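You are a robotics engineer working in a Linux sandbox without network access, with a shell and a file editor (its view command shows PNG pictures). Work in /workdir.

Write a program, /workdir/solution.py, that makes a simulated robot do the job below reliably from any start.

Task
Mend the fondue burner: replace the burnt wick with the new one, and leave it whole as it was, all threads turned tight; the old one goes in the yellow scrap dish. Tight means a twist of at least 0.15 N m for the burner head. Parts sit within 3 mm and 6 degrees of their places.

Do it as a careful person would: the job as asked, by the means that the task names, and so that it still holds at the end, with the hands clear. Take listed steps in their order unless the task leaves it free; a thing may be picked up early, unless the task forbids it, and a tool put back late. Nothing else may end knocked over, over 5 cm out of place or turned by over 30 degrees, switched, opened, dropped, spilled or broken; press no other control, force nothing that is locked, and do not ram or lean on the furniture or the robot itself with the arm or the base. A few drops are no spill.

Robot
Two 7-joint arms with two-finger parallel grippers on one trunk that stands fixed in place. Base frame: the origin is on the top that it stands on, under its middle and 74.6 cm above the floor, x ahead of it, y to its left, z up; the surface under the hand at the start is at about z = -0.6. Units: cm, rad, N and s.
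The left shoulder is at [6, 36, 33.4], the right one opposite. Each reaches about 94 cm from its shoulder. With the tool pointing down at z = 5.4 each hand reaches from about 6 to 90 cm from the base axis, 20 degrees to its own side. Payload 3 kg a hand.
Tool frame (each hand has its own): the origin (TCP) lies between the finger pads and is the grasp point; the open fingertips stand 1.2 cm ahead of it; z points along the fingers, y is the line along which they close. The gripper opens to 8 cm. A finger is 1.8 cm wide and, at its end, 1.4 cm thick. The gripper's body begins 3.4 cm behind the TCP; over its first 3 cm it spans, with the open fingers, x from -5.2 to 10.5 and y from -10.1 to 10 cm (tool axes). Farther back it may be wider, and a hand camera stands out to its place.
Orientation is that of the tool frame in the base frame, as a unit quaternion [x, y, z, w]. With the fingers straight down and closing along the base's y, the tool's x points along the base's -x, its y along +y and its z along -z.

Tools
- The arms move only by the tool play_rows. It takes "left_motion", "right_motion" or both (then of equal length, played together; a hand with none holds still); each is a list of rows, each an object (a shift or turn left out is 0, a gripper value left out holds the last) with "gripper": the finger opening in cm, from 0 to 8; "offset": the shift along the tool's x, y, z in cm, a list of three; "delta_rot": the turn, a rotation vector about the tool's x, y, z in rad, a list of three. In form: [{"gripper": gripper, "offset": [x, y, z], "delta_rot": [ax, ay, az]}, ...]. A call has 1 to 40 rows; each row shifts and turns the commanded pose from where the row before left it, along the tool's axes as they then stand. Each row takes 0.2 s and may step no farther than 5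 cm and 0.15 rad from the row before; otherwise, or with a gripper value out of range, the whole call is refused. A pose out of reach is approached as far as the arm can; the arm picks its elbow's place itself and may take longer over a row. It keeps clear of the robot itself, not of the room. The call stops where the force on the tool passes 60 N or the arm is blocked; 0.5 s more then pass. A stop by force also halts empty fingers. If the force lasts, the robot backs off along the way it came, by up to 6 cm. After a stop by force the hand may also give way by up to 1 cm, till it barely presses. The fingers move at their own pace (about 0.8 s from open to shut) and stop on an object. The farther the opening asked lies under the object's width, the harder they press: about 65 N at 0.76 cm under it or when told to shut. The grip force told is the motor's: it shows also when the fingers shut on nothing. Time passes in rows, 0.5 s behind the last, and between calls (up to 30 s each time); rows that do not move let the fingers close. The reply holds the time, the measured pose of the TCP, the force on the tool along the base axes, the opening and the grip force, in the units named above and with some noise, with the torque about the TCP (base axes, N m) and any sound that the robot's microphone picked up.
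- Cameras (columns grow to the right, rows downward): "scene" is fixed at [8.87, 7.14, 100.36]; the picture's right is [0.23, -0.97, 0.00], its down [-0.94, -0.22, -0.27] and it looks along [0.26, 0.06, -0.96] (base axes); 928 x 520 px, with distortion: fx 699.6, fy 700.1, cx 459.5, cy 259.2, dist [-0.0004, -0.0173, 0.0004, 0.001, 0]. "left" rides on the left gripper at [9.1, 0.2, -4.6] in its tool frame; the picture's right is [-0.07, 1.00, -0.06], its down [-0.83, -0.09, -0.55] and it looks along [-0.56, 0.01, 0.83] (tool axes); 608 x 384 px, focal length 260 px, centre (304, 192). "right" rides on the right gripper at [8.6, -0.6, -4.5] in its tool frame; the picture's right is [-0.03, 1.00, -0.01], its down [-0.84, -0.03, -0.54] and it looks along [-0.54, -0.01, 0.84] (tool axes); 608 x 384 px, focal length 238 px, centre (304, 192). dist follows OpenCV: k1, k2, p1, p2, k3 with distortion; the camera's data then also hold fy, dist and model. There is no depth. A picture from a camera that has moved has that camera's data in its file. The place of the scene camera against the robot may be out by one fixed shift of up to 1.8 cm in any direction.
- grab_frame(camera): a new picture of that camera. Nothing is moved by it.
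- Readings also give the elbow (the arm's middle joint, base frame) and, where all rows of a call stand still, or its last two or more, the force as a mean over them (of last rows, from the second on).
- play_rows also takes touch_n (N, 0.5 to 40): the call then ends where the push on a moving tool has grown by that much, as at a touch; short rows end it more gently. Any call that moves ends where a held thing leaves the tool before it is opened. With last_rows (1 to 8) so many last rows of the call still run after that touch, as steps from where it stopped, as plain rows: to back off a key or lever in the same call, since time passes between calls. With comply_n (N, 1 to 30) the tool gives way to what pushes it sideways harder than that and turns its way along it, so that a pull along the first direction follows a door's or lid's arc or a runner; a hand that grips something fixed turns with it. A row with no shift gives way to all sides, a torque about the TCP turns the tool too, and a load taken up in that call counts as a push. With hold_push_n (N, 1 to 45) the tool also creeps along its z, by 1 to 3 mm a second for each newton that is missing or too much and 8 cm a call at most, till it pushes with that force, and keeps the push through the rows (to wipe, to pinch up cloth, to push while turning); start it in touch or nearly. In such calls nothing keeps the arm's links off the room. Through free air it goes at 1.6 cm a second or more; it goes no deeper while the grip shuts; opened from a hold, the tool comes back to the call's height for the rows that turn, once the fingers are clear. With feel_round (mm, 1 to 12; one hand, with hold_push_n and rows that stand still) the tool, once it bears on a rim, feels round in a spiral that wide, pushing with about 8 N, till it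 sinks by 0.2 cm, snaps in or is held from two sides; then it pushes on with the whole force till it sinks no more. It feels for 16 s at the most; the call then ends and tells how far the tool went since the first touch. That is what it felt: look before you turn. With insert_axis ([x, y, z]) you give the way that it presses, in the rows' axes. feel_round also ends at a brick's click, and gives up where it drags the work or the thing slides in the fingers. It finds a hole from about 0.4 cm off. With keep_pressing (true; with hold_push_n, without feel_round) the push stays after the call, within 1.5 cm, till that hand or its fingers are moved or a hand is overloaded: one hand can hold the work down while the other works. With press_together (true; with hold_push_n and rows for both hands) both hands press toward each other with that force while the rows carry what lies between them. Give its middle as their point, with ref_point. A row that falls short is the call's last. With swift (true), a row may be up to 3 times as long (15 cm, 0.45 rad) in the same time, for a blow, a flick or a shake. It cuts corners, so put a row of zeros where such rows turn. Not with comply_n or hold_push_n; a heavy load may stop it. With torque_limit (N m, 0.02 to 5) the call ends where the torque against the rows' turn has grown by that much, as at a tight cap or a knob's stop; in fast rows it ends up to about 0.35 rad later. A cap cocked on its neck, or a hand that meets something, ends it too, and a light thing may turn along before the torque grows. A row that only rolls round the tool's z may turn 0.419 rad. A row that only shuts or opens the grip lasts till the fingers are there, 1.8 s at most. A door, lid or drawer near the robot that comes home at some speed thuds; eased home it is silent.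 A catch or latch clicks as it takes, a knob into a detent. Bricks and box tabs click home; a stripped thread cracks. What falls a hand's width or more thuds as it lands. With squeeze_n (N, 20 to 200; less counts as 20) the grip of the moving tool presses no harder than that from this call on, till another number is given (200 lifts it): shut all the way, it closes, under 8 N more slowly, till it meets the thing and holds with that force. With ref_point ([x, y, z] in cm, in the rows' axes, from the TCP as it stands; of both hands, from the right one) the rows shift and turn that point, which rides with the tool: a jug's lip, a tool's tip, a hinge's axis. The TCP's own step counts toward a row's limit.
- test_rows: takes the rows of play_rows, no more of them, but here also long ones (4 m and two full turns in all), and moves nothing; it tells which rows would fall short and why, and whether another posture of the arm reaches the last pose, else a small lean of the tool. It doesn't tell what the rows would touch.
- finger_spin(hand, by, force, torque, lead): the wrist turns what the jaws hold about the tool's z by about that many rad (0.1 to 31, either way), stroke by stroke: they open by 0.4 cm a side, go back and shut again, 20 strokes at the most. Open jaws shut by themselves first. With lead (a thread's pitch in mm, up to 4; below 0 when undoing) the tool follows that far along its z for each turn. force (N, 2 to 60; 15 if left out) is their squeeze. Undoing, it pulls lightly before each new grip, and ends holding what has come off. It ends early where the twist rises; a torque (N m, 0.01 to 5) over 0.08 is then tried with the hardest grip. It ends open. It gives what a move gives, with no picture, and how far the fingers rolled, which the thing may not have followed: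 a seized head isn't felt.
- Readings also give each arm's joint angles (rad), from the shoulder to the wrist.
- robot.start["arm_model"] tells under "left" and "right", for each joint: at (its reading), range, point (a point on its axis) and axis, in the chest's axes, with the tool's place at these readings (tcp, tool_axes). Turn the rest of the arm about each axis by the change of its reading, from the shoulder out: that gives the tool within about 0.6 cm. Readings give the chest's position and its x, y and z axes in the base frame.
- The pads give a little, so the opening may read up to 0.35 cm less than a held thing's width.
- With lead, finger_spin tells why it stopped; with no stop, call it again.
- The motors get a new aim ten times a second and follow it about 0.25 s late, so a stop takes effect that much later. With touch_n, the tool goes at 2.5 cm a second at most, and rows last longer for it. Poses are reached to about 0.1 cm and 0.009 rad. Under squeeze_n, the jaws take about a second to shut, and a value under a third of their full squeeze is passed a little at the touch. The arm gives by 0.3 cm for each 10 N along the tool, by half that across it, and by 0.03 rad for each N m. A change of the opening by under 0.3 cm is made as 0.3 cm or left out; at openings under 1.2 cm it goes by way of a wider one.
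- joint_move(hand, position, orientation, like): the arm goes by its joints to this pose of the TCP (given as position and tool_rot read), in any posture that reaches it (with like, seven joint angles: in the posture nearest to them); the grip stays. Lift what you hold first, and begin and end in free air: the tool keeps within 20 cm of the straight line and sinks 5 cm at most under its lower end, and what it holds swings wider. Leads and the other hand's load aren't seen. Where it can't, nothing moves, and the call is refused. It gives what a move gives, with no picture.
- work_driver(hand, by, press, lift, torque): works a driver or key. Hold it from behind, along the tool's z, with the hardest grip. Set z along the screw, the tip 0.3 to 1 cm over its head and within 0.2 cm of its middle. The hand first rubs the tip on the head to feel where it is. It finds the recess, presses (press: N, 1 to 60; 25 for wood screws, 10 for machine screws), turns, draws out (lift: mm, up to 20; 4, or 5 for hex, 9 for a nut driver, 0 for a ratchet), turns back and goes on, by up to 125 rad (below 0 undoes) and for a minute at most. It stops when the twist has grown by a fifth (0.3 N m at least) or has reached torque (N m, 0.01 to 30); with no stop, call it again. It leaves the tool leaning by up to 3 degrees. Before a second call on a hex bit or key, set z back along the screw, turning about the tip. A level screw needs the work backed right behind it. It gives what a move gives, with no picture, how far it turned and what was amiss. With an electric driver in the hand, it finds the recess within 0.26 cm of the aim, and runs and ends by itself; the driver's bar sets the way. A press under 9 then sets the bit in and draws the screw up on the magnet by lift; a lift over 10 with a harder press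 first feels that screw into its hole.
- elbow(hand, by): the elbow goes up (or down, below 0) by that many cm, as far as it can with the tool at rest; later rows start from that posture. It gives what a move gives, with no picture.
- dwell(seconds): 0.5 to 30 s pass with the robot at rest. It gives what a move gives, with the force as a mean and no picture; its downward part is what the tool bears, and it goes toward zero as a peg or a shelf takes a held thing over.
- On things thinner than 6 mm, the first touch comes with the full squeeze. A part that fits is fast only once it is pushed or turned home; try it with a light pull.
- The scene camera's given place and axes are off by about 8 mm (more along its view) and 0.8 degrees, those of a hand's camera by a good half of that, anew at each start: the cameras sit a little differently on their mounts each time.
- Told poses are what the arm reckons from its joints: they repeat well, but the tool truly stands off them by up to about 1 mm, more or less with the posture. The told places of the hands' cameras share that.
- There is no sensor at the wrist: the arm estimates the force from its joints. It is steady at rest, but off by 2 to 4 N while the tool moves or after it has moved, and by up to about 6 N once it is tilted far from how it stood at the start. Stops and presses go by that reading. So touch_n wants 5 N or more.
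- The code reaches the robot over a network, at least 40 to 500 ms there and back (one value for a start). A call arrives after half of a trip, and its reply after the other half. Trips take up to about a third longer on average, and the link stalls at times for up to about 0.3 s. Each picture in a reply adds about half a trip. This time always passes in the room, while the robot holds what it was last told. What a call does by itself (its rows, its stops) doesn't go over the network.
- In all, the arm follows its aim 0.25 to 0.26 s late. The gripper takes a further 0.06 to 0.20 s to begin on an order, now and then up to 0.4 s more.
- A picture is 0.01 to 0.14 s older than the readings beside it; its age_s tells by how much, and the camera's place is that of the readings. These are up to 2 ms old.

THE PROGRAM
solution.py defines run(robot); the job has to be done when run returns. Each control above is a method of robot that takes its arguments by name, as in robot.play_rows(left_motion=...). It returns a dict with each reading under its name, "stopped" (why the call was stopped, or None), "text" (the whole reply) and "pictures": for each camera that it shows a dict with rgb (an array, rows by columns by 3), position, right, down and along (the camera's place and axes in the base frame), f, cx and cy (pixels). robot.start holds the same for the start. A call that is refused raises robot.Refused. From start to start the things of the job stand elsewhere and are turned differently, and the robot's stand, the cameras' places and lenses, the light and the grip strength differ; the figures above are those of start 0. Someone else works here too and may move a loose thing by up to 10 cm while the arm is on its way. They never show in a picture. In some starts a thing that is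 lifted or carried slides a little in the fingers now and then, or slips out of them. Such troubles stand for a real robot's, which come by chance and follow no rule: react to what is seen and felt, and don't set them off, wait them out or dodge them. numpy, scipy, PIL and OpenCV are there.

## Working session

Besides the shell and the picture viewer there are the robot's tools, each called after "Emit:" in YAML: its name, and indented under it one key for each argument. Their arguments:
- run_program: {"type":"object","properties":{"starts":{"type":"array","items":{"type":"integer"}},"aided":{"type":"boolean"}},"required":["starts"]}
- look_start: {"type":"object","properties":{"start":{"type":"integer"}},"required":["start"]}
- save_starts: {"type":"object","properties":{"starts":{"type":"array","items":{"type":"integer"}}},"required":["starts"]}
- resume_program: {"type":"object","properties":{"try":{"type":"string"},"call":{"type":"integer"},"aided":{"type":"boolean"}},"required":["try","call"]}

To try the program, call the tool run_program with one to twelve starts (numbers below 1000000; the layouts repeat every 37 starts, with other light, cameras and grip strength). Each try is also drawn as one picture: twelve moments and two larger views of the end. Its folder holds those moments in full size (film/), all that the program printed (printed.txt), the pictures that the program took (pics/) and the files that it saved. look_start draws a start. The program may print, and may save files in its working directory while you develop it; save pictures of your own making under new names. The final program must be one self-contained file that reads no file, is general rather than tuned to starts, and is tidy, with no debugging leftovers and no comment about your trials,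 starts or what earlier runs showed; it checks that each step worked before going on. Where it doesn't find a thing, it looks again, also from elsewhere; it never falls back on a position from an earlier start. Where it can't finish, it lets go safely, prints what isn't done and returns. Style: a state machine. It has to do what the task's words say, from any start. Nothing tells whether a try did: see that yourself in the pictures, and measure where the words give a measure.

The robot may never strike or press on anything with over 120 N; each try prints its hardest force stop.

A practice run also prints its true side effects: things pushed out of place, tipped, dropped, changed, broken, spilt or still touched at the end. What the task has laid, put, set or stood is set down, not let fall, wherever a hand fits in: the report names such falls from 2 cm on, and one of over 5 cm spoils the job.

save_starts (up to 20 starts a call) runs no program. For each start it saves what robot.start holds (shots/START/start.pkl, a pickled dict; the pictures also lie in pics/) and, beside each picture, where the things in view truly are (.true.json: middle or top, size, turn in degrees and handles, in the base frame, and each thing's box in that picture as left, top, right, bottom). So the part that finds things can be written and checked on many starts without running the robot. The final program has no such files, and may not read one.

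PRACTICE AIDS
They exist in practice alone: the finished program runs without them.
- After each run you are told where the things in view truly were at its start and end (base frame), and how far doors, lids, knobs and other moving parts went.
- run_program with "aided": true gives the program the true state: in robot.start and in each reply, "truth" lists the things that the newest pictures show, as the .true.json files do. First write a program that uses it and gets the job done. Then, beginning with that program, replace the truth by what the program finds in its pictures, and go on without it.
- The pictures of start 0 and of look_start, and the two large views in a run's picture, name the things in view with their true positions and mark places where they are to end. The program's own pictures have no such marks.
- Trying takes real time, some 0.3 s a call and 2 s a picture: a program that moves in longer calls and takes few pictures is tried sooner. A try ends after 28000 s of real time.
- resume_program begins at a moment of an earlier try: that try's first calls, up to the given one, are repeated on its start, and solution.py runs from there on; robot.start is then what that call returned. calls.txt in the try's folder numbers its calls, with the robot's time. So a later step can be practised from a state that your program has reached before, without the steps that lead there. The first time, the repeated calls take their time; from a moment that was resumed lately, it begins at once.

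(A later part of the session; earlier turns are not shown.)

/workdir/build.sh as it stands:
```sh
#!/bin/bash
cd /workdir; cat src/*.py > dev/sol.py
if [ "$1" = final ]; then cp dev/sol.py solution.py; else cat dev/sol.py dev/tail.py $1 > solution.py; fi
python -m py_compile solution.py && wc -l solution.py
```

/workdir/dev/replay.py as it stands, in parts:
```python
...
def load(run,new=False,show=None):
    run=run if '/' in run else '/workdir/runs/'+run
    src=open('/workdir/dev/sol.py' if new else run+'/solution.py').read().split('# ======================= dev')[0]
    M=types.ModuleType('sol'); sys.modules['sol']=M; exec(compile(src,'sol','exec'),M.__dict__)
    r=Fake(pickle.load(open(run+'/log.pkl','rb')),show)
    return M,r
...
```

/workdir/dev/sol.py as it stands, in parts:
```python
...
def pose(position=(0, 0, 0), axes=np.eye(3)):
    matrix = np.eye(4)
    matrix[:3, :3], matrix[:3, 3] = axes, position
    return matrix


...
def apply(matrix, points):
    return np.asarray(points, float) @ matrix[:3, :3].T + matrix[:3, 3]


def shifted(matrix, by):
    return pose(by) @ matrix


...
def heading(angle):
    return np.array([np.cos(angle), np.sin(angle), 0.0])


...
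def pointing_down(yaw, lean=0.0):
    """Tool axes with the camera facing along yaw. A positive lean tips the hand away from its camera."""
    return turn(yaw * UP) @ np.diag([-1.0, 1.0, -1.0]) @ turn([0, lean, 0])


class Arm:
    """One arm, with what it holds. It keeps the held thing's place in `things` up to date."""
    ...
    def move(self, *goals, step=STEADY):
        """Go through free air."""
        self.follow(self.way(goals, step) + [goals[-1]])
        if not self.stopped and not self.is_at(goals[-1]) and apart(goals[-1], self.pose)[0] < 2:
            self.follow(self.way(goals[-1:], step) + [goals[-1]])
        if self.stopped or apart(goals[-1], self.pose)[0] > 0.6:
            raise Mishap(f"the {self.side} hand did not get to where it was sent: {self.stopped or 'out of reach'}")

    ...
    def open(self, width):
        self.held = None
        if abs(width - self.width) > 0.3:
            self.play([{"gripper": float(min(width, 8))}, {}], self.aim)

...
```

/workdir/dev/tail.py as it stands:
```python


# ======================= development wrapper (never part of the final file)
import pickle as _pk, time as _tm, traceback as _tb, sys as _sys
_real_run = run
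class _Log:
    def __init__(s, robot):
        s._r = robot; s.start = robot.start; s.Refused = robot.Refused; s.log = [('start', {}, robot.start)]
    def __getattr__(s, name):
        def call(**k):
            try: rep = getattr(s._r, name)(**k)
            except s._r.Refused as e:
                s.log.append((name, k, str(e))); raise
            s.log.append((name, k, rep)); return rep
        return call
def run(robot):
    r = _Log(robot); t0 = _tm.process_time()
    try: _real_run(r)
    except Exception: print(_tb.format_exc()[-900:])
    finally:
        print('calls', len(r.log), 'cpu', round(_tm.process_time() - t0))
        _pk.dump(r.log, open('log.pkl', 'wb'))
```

```bash
cd /workdir && python - <<'E'
import json,glob
for s in list(range(38))+[41,53]:
    for f in glob.glob(f'/workdir/shots/{s}/pics/*scene.true.json'):
        d=json.load(open(f)); d=d if isinstance(d,list) else d.get('things',d)
        print([ (s,t['tilt']) for t in d if t['name']=='new wick'],end='')
print()
E
python dev/replay.py 017_start0 -c 0,400 | grep -E "lift|shut" | cut -c1-120; cat runs/017_start0/printed.txt
```

```text
[(0, 0)][(1, 0)][(2, 0)][(3, 0)][(4, 28)][(5, 0)][(6, 0)][(7, 0)][(8, 0)][(9, 0)][(10, 0)][(11, 0)][(12, 0)][(13, 0)][(14, 0)][(15, 0)][(16, 0)][(17, 0)][(18, 0)][(19, 0)][(20, 0)][(21, 0)][(22, 0)][(23, 0)][(24, 0)][(25, 0)][(26, 0)][(27, 0)][(28, 0)][(29, 0)][(30, 0)][(31, 0)][(32, 0)][(33, 0)][(34, 0)][(35, 0)][(36, 0)][(37, 0)][(41, 21)][(53, 0)]
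52 t100 l shut<close_on<grasp<pick_up<remove_sup [33.83, -1.78, 10.49] F [-0.6, 1.9, 2.3] Tz 0.07 w 0.9 j3,7 0.361 -1.07
53 t102 l lift<pick_up<remove_support [33.83, -1.78, 13.68] F [-1.2, 0.5, -2.9] Tz 0.08 w 0.9 j3,7 0.401 -1.14  
74 t138 l shut<close_on<grasp<pick_up<remove_snu [35.28, 0.37, 8.81] F [-0.7, 0.2, 1.7] Tz 0.14 w 1.31 j3,7 0.33 -1.101 
75 t140 l lift<pick_up<remove_snuffer [35.22, 0.34, 12.09] F [0.4, 0.3, -0.4] Tz 0.09 w 1.31 j3,7 0.379 -1.166  
97 t175 l shut<close_on<grasp<loosen_head [35.28, 0.37, 7.33] F [-1.6, 1.9, 0.8] Tz 0.08 w 2.53 j3,7 0.328 -1.07  
117 t207 l shut<close_on<grasp<pick_up<remove_hea [35.25, 0.36, 7.37] F [-1.8, 2.0, 0.0] Tz 0.14 w 2.5 j3,7 0.227 -1.119
123 t217 l shut<close_on<unscrew<pick_up<remove_h [35.3, 0.37, 7.38] F [-0.8, 1.6, 0.9] Tz 0.15 w 2.5 j3,7 0.372 -1.78  
130 t234 l shut<close_on<unscrew<pick_up<remove_h [35.3, 0.4, 7.5] F [-2.3, 1.8, 1.2] Tz 0.2 w 2.5 j3,7 0.365 -1.777  
137 t252 l shut<close_on<unscrew<pick_up<remove_h [35.31, 0.39, 7.6] F [-0.3, 0.9, 0.0] Tz 0.17 w 2.53 j3,7 0.374 -1.773
144 t269 l shut<close_on<unscrew<pick_up<remove_h [35.26, 0.34, 7.72] F [-1.9, 1.5, 0.2] Tz 0.1 w 2.46 j3,7 0.38 -1.775 
151 t287 l shut<close_on<unscrew<pick_up<remove_h [35.27, 0.34, 7.81] F [-1.4, 2.1, 1.3] Tz 0.12 w 2.5 j3,7 0.391 -1.773
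158 t304 l shut<close_on<unscrew<pick_up<remove_h [35.26, 0.37, 7.86] F [-0.5, 1.2, 2.2] Tz 0.05 w 2.46 j3,7 0.396 -1.78
160 t312 l lift<pick_up<remove_head [35.28, 0.3, 11.27] F [-1.3, 1.0, 0.2] Tz 0.01 w 2.46 j3,7 0.005 0.4  
161 grab left look<look<lift<pick_up<remove_head
185 t356 l shut<close_on<grasp<pick_up<scrap_wick [35.24, 0.38, 5.44] F [-0.4, 1.6, 0.8] Tz 0.16 w 3.33 j3,7 0.161 -1.13
186 t359 l lift<pick_up<scrap_wick [35.22, 0.37, 8.65] F [-0.3, 1.7, -0.5] Tz 0.0 w 3.33 j3,7 0.202 -1.171  
217 t412 r shut<close_on<grasp<pick_up<fit [28.96, 20.55, 3.7] F [-1.2, -0.2, 0.3] Tz 0.15 w 3.3 j3,7 0.422 -1.056  
218 t415 r lift<pick_up<fit<fit_wick [28.95, 20.55, 6.86] F [-0.5, -0.1, -1.0] Tz 0.03 w 3.3 j3,7 0.436 -1.093  
247 t456 r shut<close_on<grasp<pick_up<fit_head [38.83, -11.71, 4.87] F [-1.6, 0.4, 1.2] Tz 0.14 w 2.53 j3,7 0.237 -0.82
248 t459 r lift<pick_up<fit_head [38.84, -11.7, 8.09] F [-1.1, -0.3, -2.2] Tz -0.02 w 2.53 j3,7 0.335 -0.916  
279 t577 r shut<close_on<grasp<tighten_head [35.16, -0.28, 7.36] F [-0.8, 0.2, 0.5] Tz 0.13 w 2.46 j3,7 0.009 -0.993  
312 t634 l shut<close_on<grasp<pick_up<fit [28.81, -12.27, 3.41] F [-0.5, 1.8, 3.3] Tz 0.22 w 1.31 j3,7 0.339 -1.201  
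313 t636 l lift<pick_up<fit<fit_snuffer [28.77, -12.26, 6.55] F [-0.9, 1.9, -0.1] Tz 0.17 w 1.31 j3,7 0.393 -1.237  
342 t679 l shut<close_on<grasp<pick_up<fit [33.05, -25.88, 2.07] F [-0.1, 2.2, 2.4] Tz 0.16 w 0.9 j3,7 0.346 -0.696  
343 t682 l lift<pick_up<fit<fit_support [33.04, -25.88, 5.21] F [-0.5, 0.7, -0.8] Tz 0.22 w 0.9 j3,7 0.365 -0.703  
tight 0.12963068346553683 0.06 7 7 6 10 8 14 20 27 32 19 10 17 43 79
The new wick is in, the burner is whole with its head tight, and the burnt wick is in the dish.
calls 360 cpu 30
```

```bash
cd /workdir && cat > dev/x1.py <<'E'
def run(robot):
    st=dict(robot.start); st['arm_model']={'right':{'point':[[6,-36,0]]},'left':{'point':[[6,36,0]]}}
    class R:
        start=st; test_rows=robot.test_rows; play_rows=robot.play_rows
    arm=Arm(R,'right',{}); L=Arm(R,'left',{})
    arm.move(shifted(arm.aim,(0,0,25)))
    arm.move(pose((28,8,30),pointing_down(1.2,0)))
    print(arm.joints)
    try:
        arm.move(pose((28,12,28),pointing_down(1.2,1.0)))
        arm.move(pose((28,16,28),pointing_down(1.2,1.5)))
        arm.move(pose((28,16,30),pointing_down(1.2,2.0)))
    except Mishap as e: print(e)
    print(arm.pose, L.pose)
    robot.grab_frame(camera='scene')
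    L.move(pose((36,30,44),pointing_down(-2.0,0.5)))
    robot.grab_frame(camera='left')
E
./build.sh dev/x1.py
```

```text
1523 solution.py
```

Emit:
resume_program:
  try: "017_start0"
  call: 218
  aided: true

```text
start 0: the program crashed; ended at 430 s after 6 calls; force stops 0; side effects: fb wick is still touched; picture: runs/020_start0/film.png
truly, at the start (base frame, cm): new wick middle [28.9, 20.5, 2.0], turned 20.0 degrees; snuffer middle [35.2, 0.4, 7.4], turned -93.0 degrees; pot support middle [36.3, 0.3, 9.6], turned -93.0 degrees; burner head middle [35.2, 0.4, 4.9], turned -93.0 degrees; yellow scrap dish top [40.8, 22.6, 1.0], turned -110.0 degrees; fondue burner leaflet middle [63.1, 10.8, 12.7], turned -96.0 degrees; scrap dish middle [40.8, 22.6, 1.6], turned 70.0 degrees
truly, at the end (base frame, cm): new wick middle [27.4, 12.4, 27.4], turned -34.0 degrees; snuffer middle [28.7, -12.3, 1.9], turned -130.0 degrees; pot support middle [35.4, -23.6, 1.2], turned -90.0 degrees; burner head middle [38.8, -11.8, 2.4], turned -85.0 degrees; burner stand middle [35.3, 0.3, 5.4], turned -93.0 degrees; green work board middle [35.2, 0.4, 0.0], turned -93.0 degrees; fondue burner leaflet middle [63.1, 10.8, 12.7], turned -96.0 degrees
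[ 0.539 -0.154  0.557  2.307  0.094  0.962 -0.171]
the right hand did not get to where it was sent: out of reach
[[-1.16105717e-01 -9.30374231e-01 -3.47740207e-01  2.79500000e+01]
 [-2.93705915e-01  3.66611042e-01 -8.82798493e-01  1.38300000e+01]
 [ 9.48818369e-01 -3.64595749e-04 -3.15822053e-01  2.80000000e+01]
 [ 0.00000000e+00  0.00000000e+00  0.00000000e+00  1.00000000e+00]] [[-9.69228830e-01  2.46155355e-01 -1.73696923e-03  3.83800000e+01]
 [ 2.46151352e-01  9.69228830e-01  2.23324615e-03  5.58800000e+01]
 [ 2.23324615e-03  1.73696923e-03 -9.99995998e-01  4.40200000e+01]
 [ 0.00000000e+00  0.00000000e+00  0.00000000e+00  1.00000000e+00]]
Traceback (most recent call last):
  File "solution.py", line 1522, in run
    L.move(pose((36,30,44),pointing_down(-2.0,0.5)))
    ~~~~~~^^^^^^^^^^^^^^^^^^^^^^^^^^^^^^^^^^^^^^^^^^
  File "solution.py", line 849, in move
    raise Mishap(f"the {self.side} hand did not get to where it was sent: {self.stopped or 'out of reach'}")
<run_path>.Mishap: the left hand did not get to where it was sent: out of reach
```

```bash
cd /workdir && cat > dev/x1.py <<'E'
def run(robot):
    st=dict(robot.start); st['arm_model']={'right':{'point':[[6,-36,0]]},'left':{'point':[[6,36,0]]}}
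    class R:
        start=st; test_rows=robot.test_rows; play_rows=robot.play_rows
    arm=Arm(R,'right',{}); L=Arm(R,'left',{})
    arm.move(shifted(arm.aim,(0,0,25)))
    arm.move(pose((40,8,45),pointing_down(1.0,0)))
    try:
        arm.move(pose((45,14,45),pointing_down(1.0,-1.0)))
        arm.move(pose((45,16,50),pointing_down(1.0,-1.5)))
        arm.move(pose((42,16,58),pointing_down(1.2,-2.2)))
        robot.grab_frame(camera='scene')
        arm.move(pose((34,12,66),pointing_down(1.5,-2.6)))
    except Mishap as e: print(e)
    robot.grab_frame(camera='scene')
E
./build.sh dev/x1.py
```

```text
1521 solution.py
```

Emit:
resume_program:
  try: "017_start0"
  call: 218
  aided: true

```text
start 0: the program ran to its end; ended at 430 s after 6 calls; force stops 0; side effects: fb wick is still touched; picture: runs/021_start0/film.png
truly, at the start (base frame, cm): new wick middle [28.9, 20.5, 2.0], turned 20.0 degrees; snuffer middle [35.2, 0.4, 7.4], turned -93.0 degrees; pot support middle [36.3, 0.3, 9.6], turned -93.0 degrees; burner head middle [35.2, 0.4, 4.9], turned -93.0 degrees; yellow scrap dish top [40.8, 22.6, 1.0], turned -110.0 degrees; fondue burner leaflet middle [63.1, 10.8, 12.7], turned -96.0 degrees; scrap dish middle [40.8, 22.6, 1.6], turned 70.0 degrees
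truly, at the end (base frame, cm): new wick middle [44.4, 17.4, 54.2], turned -17.0 degrees; snuffer middle [28.7, -12.3, 1.9], turned -130.0 degrees; pot support middle [35.4, -23.6, 1.2], turned -90.0 degrees; burner head middle [38.8, -11.8, 2.4], turned -85.0 degrees; burnt wick middle [40.9, 22.5, 2.4], turned -30.0 degrees; yellow scrap dish top [40.8, 22.6, 1.0], turned -110.0 degrees
the right hand did not get to where it was sent: out of reach
```

```bash
cd /workdir && ls runs/021_start0/pics
```

```text
264_scene.json
264_scene.png
```

View /workdir/runs/021_start0/pics/264_scene.png

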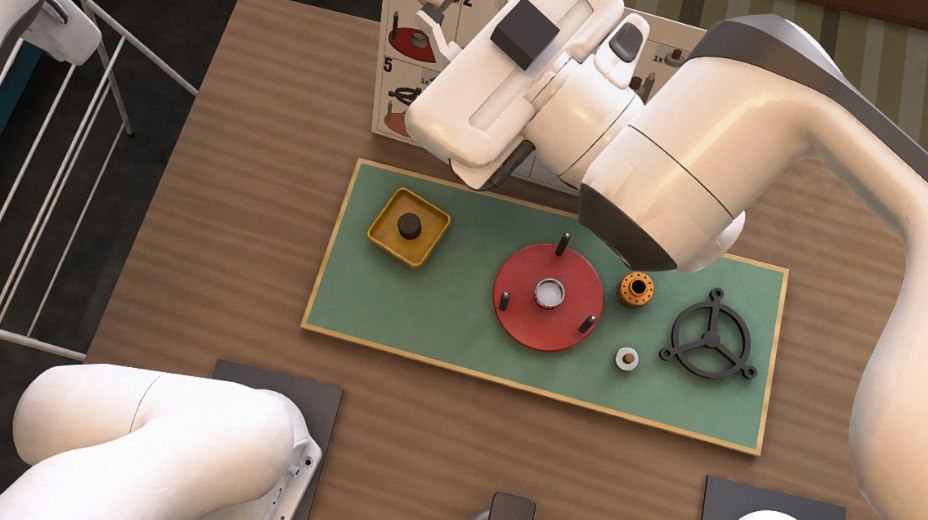

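```bash
cd /workdir && cat > dev/x1.py <<'E'
def run(robot):
    st=dict(robot.start); st['arm_model']={'right':{'point':[[6,-36,0]]},'left':{'point':[[6,36,0]]}}
    class R:
        start=st; test_rows=robot.test_rows; play_rows=robot.play_rows
    arm=Arm(R,'right',{}); L=Arm(R,'left',{})
    P=np.array((28,19,2.9))
    arm.move(shifted(arm.aim,(0,0,15)))
    t=pose(P,pointing_down(0,0.9))
    arm.move(shifted(t,(0,0,10)),t)
    arm.open(6); arm.move(shifted(t,(0,0,12)))
    r=robot.grab_frame(camera='right'); w=[x for x in r['truth'] if x['name']=='new wick']; print(w)
    P=np.array(w[0]['centre'])
    for yaw in (0,2.7):
        arm.move(pose(P+(0,0,11)-4*heading(yaw),pointing_down(yaw,0))); robot.grab_frame(camera='right')
        arm.move(pose(P+(0,0,6)-4*heading(yaw),pointing_down(yaw,0))); robot.grab_frame(camera='right')
        arm.move(pose(P+(0,0,11)-4*heading(yaw),pointing_down(yaw,0)))
E
./build.sh dev/x1.py
```

```text
1522 solution.py
```

Emit:
resume_program:
  try: "017_start0"
  call: 218
  aided: true

```text
start 0: the program crashed; ended at 426 s after 3 calls; force stops 0; side effects: fb wick is still touched; fb scrap is still touched; picture: runs/022_start0/film.png
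truly, at the start (base frame, cm): new wick middle [28.9, 20.5, 2.0], turned 20.0 degrees; snuffer middle [35.2, 0.4, 7.4], turned -93.0 degrees; pot support middle [36.3, 0.3, 9.6], turned -93.0 degrees; burner head middle [35.2, 0.4, 4.9], turned -93.0 degrees; yellow scrap dish top [40.8, 22.6, 1.0], turned -110.0 degrees; fondue burner leaflet middle [63.1, 10.8, 12.7], turned -96.0 degrees; scrap dish middle [40.8, 22.6, 1.6], turned 70.0 degrees
truly, at the end (base frame, cm): new wick middle [27.0, 19.3, 2.7], turned -111.0 degrees; snuffer middle [28.7, -12.3, 1.9], turned -130.0 degrees; burner head middle [38.8, -11.8, 2.4], turned -85.0 degrees; burnt wick middle [41.1, 22.7, 2.4], turned -30.0 degrees; yellow scrap dish top [41.0, 22.8, 1.0], turned -110.0 degrees; scrap dish middle [41.0, 22.8, 1.6], turned 70.0 degrees; burner stand middle [35.3, 0.3, 5.3], turned -93.0 degrees; green work board middle [35.2, 0.4, 0.0], turned -93.0 degrees; fondue burner leaflet middle [63.1, 10.8, 12.7], turned -96.0 degrees
Traceback (most recent call last):
  File "solution.py", line 1515, in run
    arm.move(shifted(t,(0,0,10)),t)
    ~~~~~~~~^^^^^^^^^^^^^^^^^^^^^^^
  File "solution.py", line 849, in move
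    raise Mishap(f"the {self.side} hand did not get to where it was sent: {self.stopped or 'out of reach'}")
<run_path>.Mishap: the right hand did not get to where it was sent: out of reach
```

```bash
cd /workdir && python - <<'E'
import cv2,glob,numpy as np
f=sorted(glob.glob('runs/022_start0/pics/*.png')); print(f)
ims=[cv2.imread(x) for x in f[-4:]]
cv2.imwrite('pics/m.png',np.hstack([cv2.resize(i[60:300,180:430],None,fx=2.5,fy=2.5,interpolation=cv2.INTER_CUBIC) for i in ims[1::2]]))
E
```

```text
[]Traceback (most recent call last):
  File "<stdin>", line 4, in <module>
    return _nx.concatenate(arrs, 1, dtype=dtype, casting=casting)
           ~~~~~~~~~~~~~~~^^^^^^^^^^^^^^^^^^^^^^^^^^^^^^^^^^^^^^^
ValueError: need at least one array to concatenate
```

View /workdir/pics/m.png

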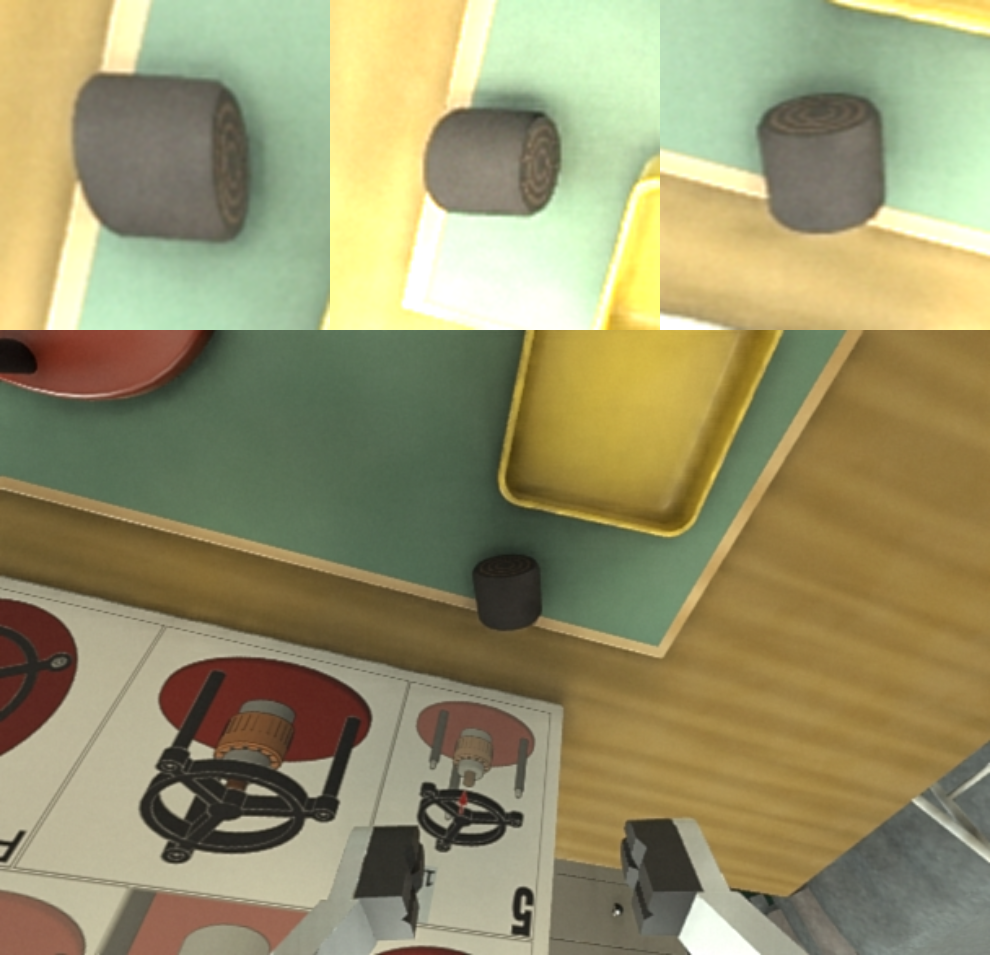

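```bash
cd /workdir && sed -i 's/P=np.array((28,19,2.9))/P=np.array((27,26,2.9))/; s/pointing_down(0,0.9)/pointing_down(-2.2,0.95)/; s/for yaw in (0,2.7)/for yaw in (-2.2,1.1)/' dev/x1.py && ./build.sh dev/x1.py
```

```text
1522 solution.py
```

Emit:
resume_program:
  try: "017_start0"
  call: 218
  aided: true

```text
start 0: the program ran to its end; ended at 447 s after 17 calls; force stops 0; side effects: none; picture: runs/023_start0/film.png
truly, at the start (base frame, cm): new wick middle [28.9, 20.5, 2.0], turned 20.0 degrees; snuffer middle [35.2, 0.4, 7.4], turned -93.0 degrees; pot support middle [36.3, 0.3, 9.6], turned -93.0 degrees; burner head middle [35.2, 0.4, 4.9], turned -93.0 degrees; yellow scrap dish top [40.8, 22.6, 1.0], turned -110.0 degrees; fondue burner leaflet middle [63.1, 10.8, 12.7], turned -96.0 degrees; scrap dish middle [40.8, 22.6, 1.6], turned 70.0 degrees
truly, at the end (base frame, cm): new wick middle [28.0, 27.4, 2.3], turned 144.0 degrees; burnt wick middle [40.9, 22.5, 2.4], turned -30.0 degrees; yellow scrap dish top [40.8, 22.6, 1.0], turned -110.0 degrees; scrap dish middle [40.8, 22.6, 1.6], turned 70.0 degrees; burner stand middle [35.3, 0.3, 5.4], turned -93.0 degrees; green work board middle [35.2, 0.4, 0.0], turned -93.0 degrees; fondue burner leaflet middle [63.1, 10.8, 12.7], turned -96.0 degrees
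[{'name': 'new wick', 'centre': [28.0, 27.4, 2.3], 'size': [3.4, 3.4, 2.9], 'yaw': 144.0, 'tilt': 90, 'foot_top_z': [-0.1, 4.6]}]
```

```bash
cd /workdir && python - <<'E'
import cv2,glob,numpy as np
f=sorted(glob.glob('runs/023_start0/pics/*.png')); print(f)
ims=[cv2.imread(x) for x in f[-4:]]
cv2.imwrite('pics/m.png',np.hstack([cv2.resize(i[60:300,180:430],None,fx=2,fy=2,interpolation=cv2.INTER_CUBIC) for i in ims[1::2]]))
E
```

```text
['runs/023_start0/pics/265_right.png', 'runs/023_start0/pics/267_right.png', 'runs/023_start0/pics/270_right.png', 'runs/023_start0/pics/273_right.png', 'runs/023_start0/pics/275_right.png']
```

View /workdir/pics/m.png

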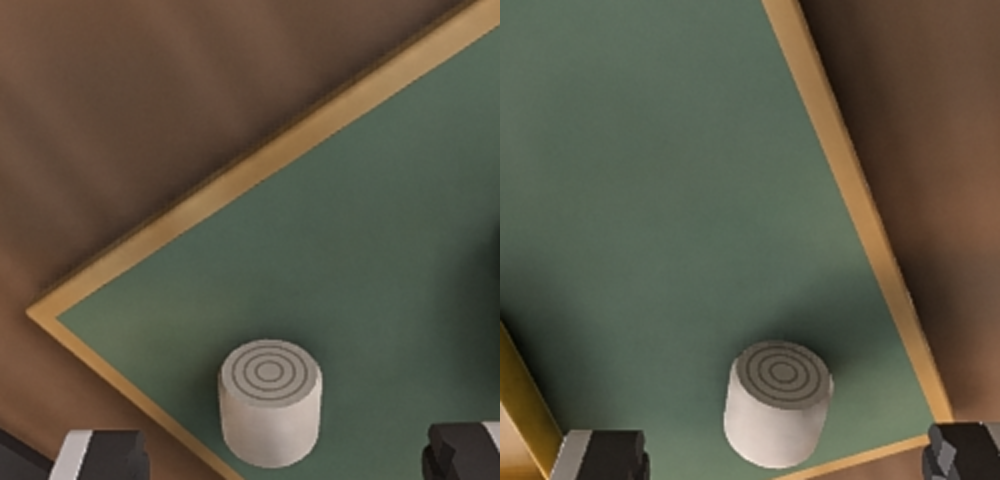

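```bash
cd /workdir && ls runs/021_start0/film runs/023_start0/film; python - <<'E'
import cv2,glob,numpy as np,pickle
for s in range(0,37,4):
    st=pickle.load(open(f'shots/{s}/start.pkl','rb'))
    from scipy.spatial.transform import Rotation as R
    print(s,[np.round(R.from_quat(st[h+'_tool_rot']).inv().apply(np.array(st['pictures'][h]['position'])-st[h+'_position']),1) for h in('left','right')])
print(st['arm_model']['right']['range'])
E
```

```text
runs/021_start0/film:
00_412s.png
01_412s.png
02_412s.png
03_429s.png
04_429s.png
05_429s.png
06_429s.png
07_429s.png
08_429s.png
09_430s.png
10_430s.png
11_430s.png

runs/023_start0/film:
00_412s.png
01_412s.png
02_412s.png
03_435s.png
04_435s.png
05_435s.png
06_435s.png
07_435s.png
08_435s.png
09_447s.png
10_447s.png
11_447s.png
0 [array([ 9.1,  0.2, -4.6]), array([ 8.8, -0.6, -4.4])]
4 [array([ 9.1,  0.3, -5. ]), array([ 9.2, -0.4, -4.7])]
8 [array([ 9.4,  0.1, -5. ]), array([ 8.7, -0.5, -4.8])]
12 [array([ 8.6, -0.2, -4.6]), array([ 8.4,  0.5, -4.4])]
16 [array([ 9. ,  0.3, -4.5]), array([ 8.3,  0.5, -4.1])]
20 [array([ 9.2, -0.6, -4.7]), array([ 9.1, -0.4, -4.7])]
24 [array([ 8.9,  0.2, -4.8]), array([ 9.1,  0.2, -4.5])]
28 [array([ 9.2,  0. , -4.7]), array([ 9. ,  0.2, -4.4])]
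32 [array([ 8.7, -0.5, -4.8]), array([ 9.3,  0.3, -4.4])]
36 [array([ 9.3,  0.2, -4.7]), array([ 8.6,  0.3, -4.5])]
[[-2.86234, 2.86234], [-1.72788, 1.72788], [-2.86234, 2.86234], [0.10472, 3.03687], [-2.86234, 2.86234], [-0.57596, 3.12414], [-3.64774, 2.07694]]
```

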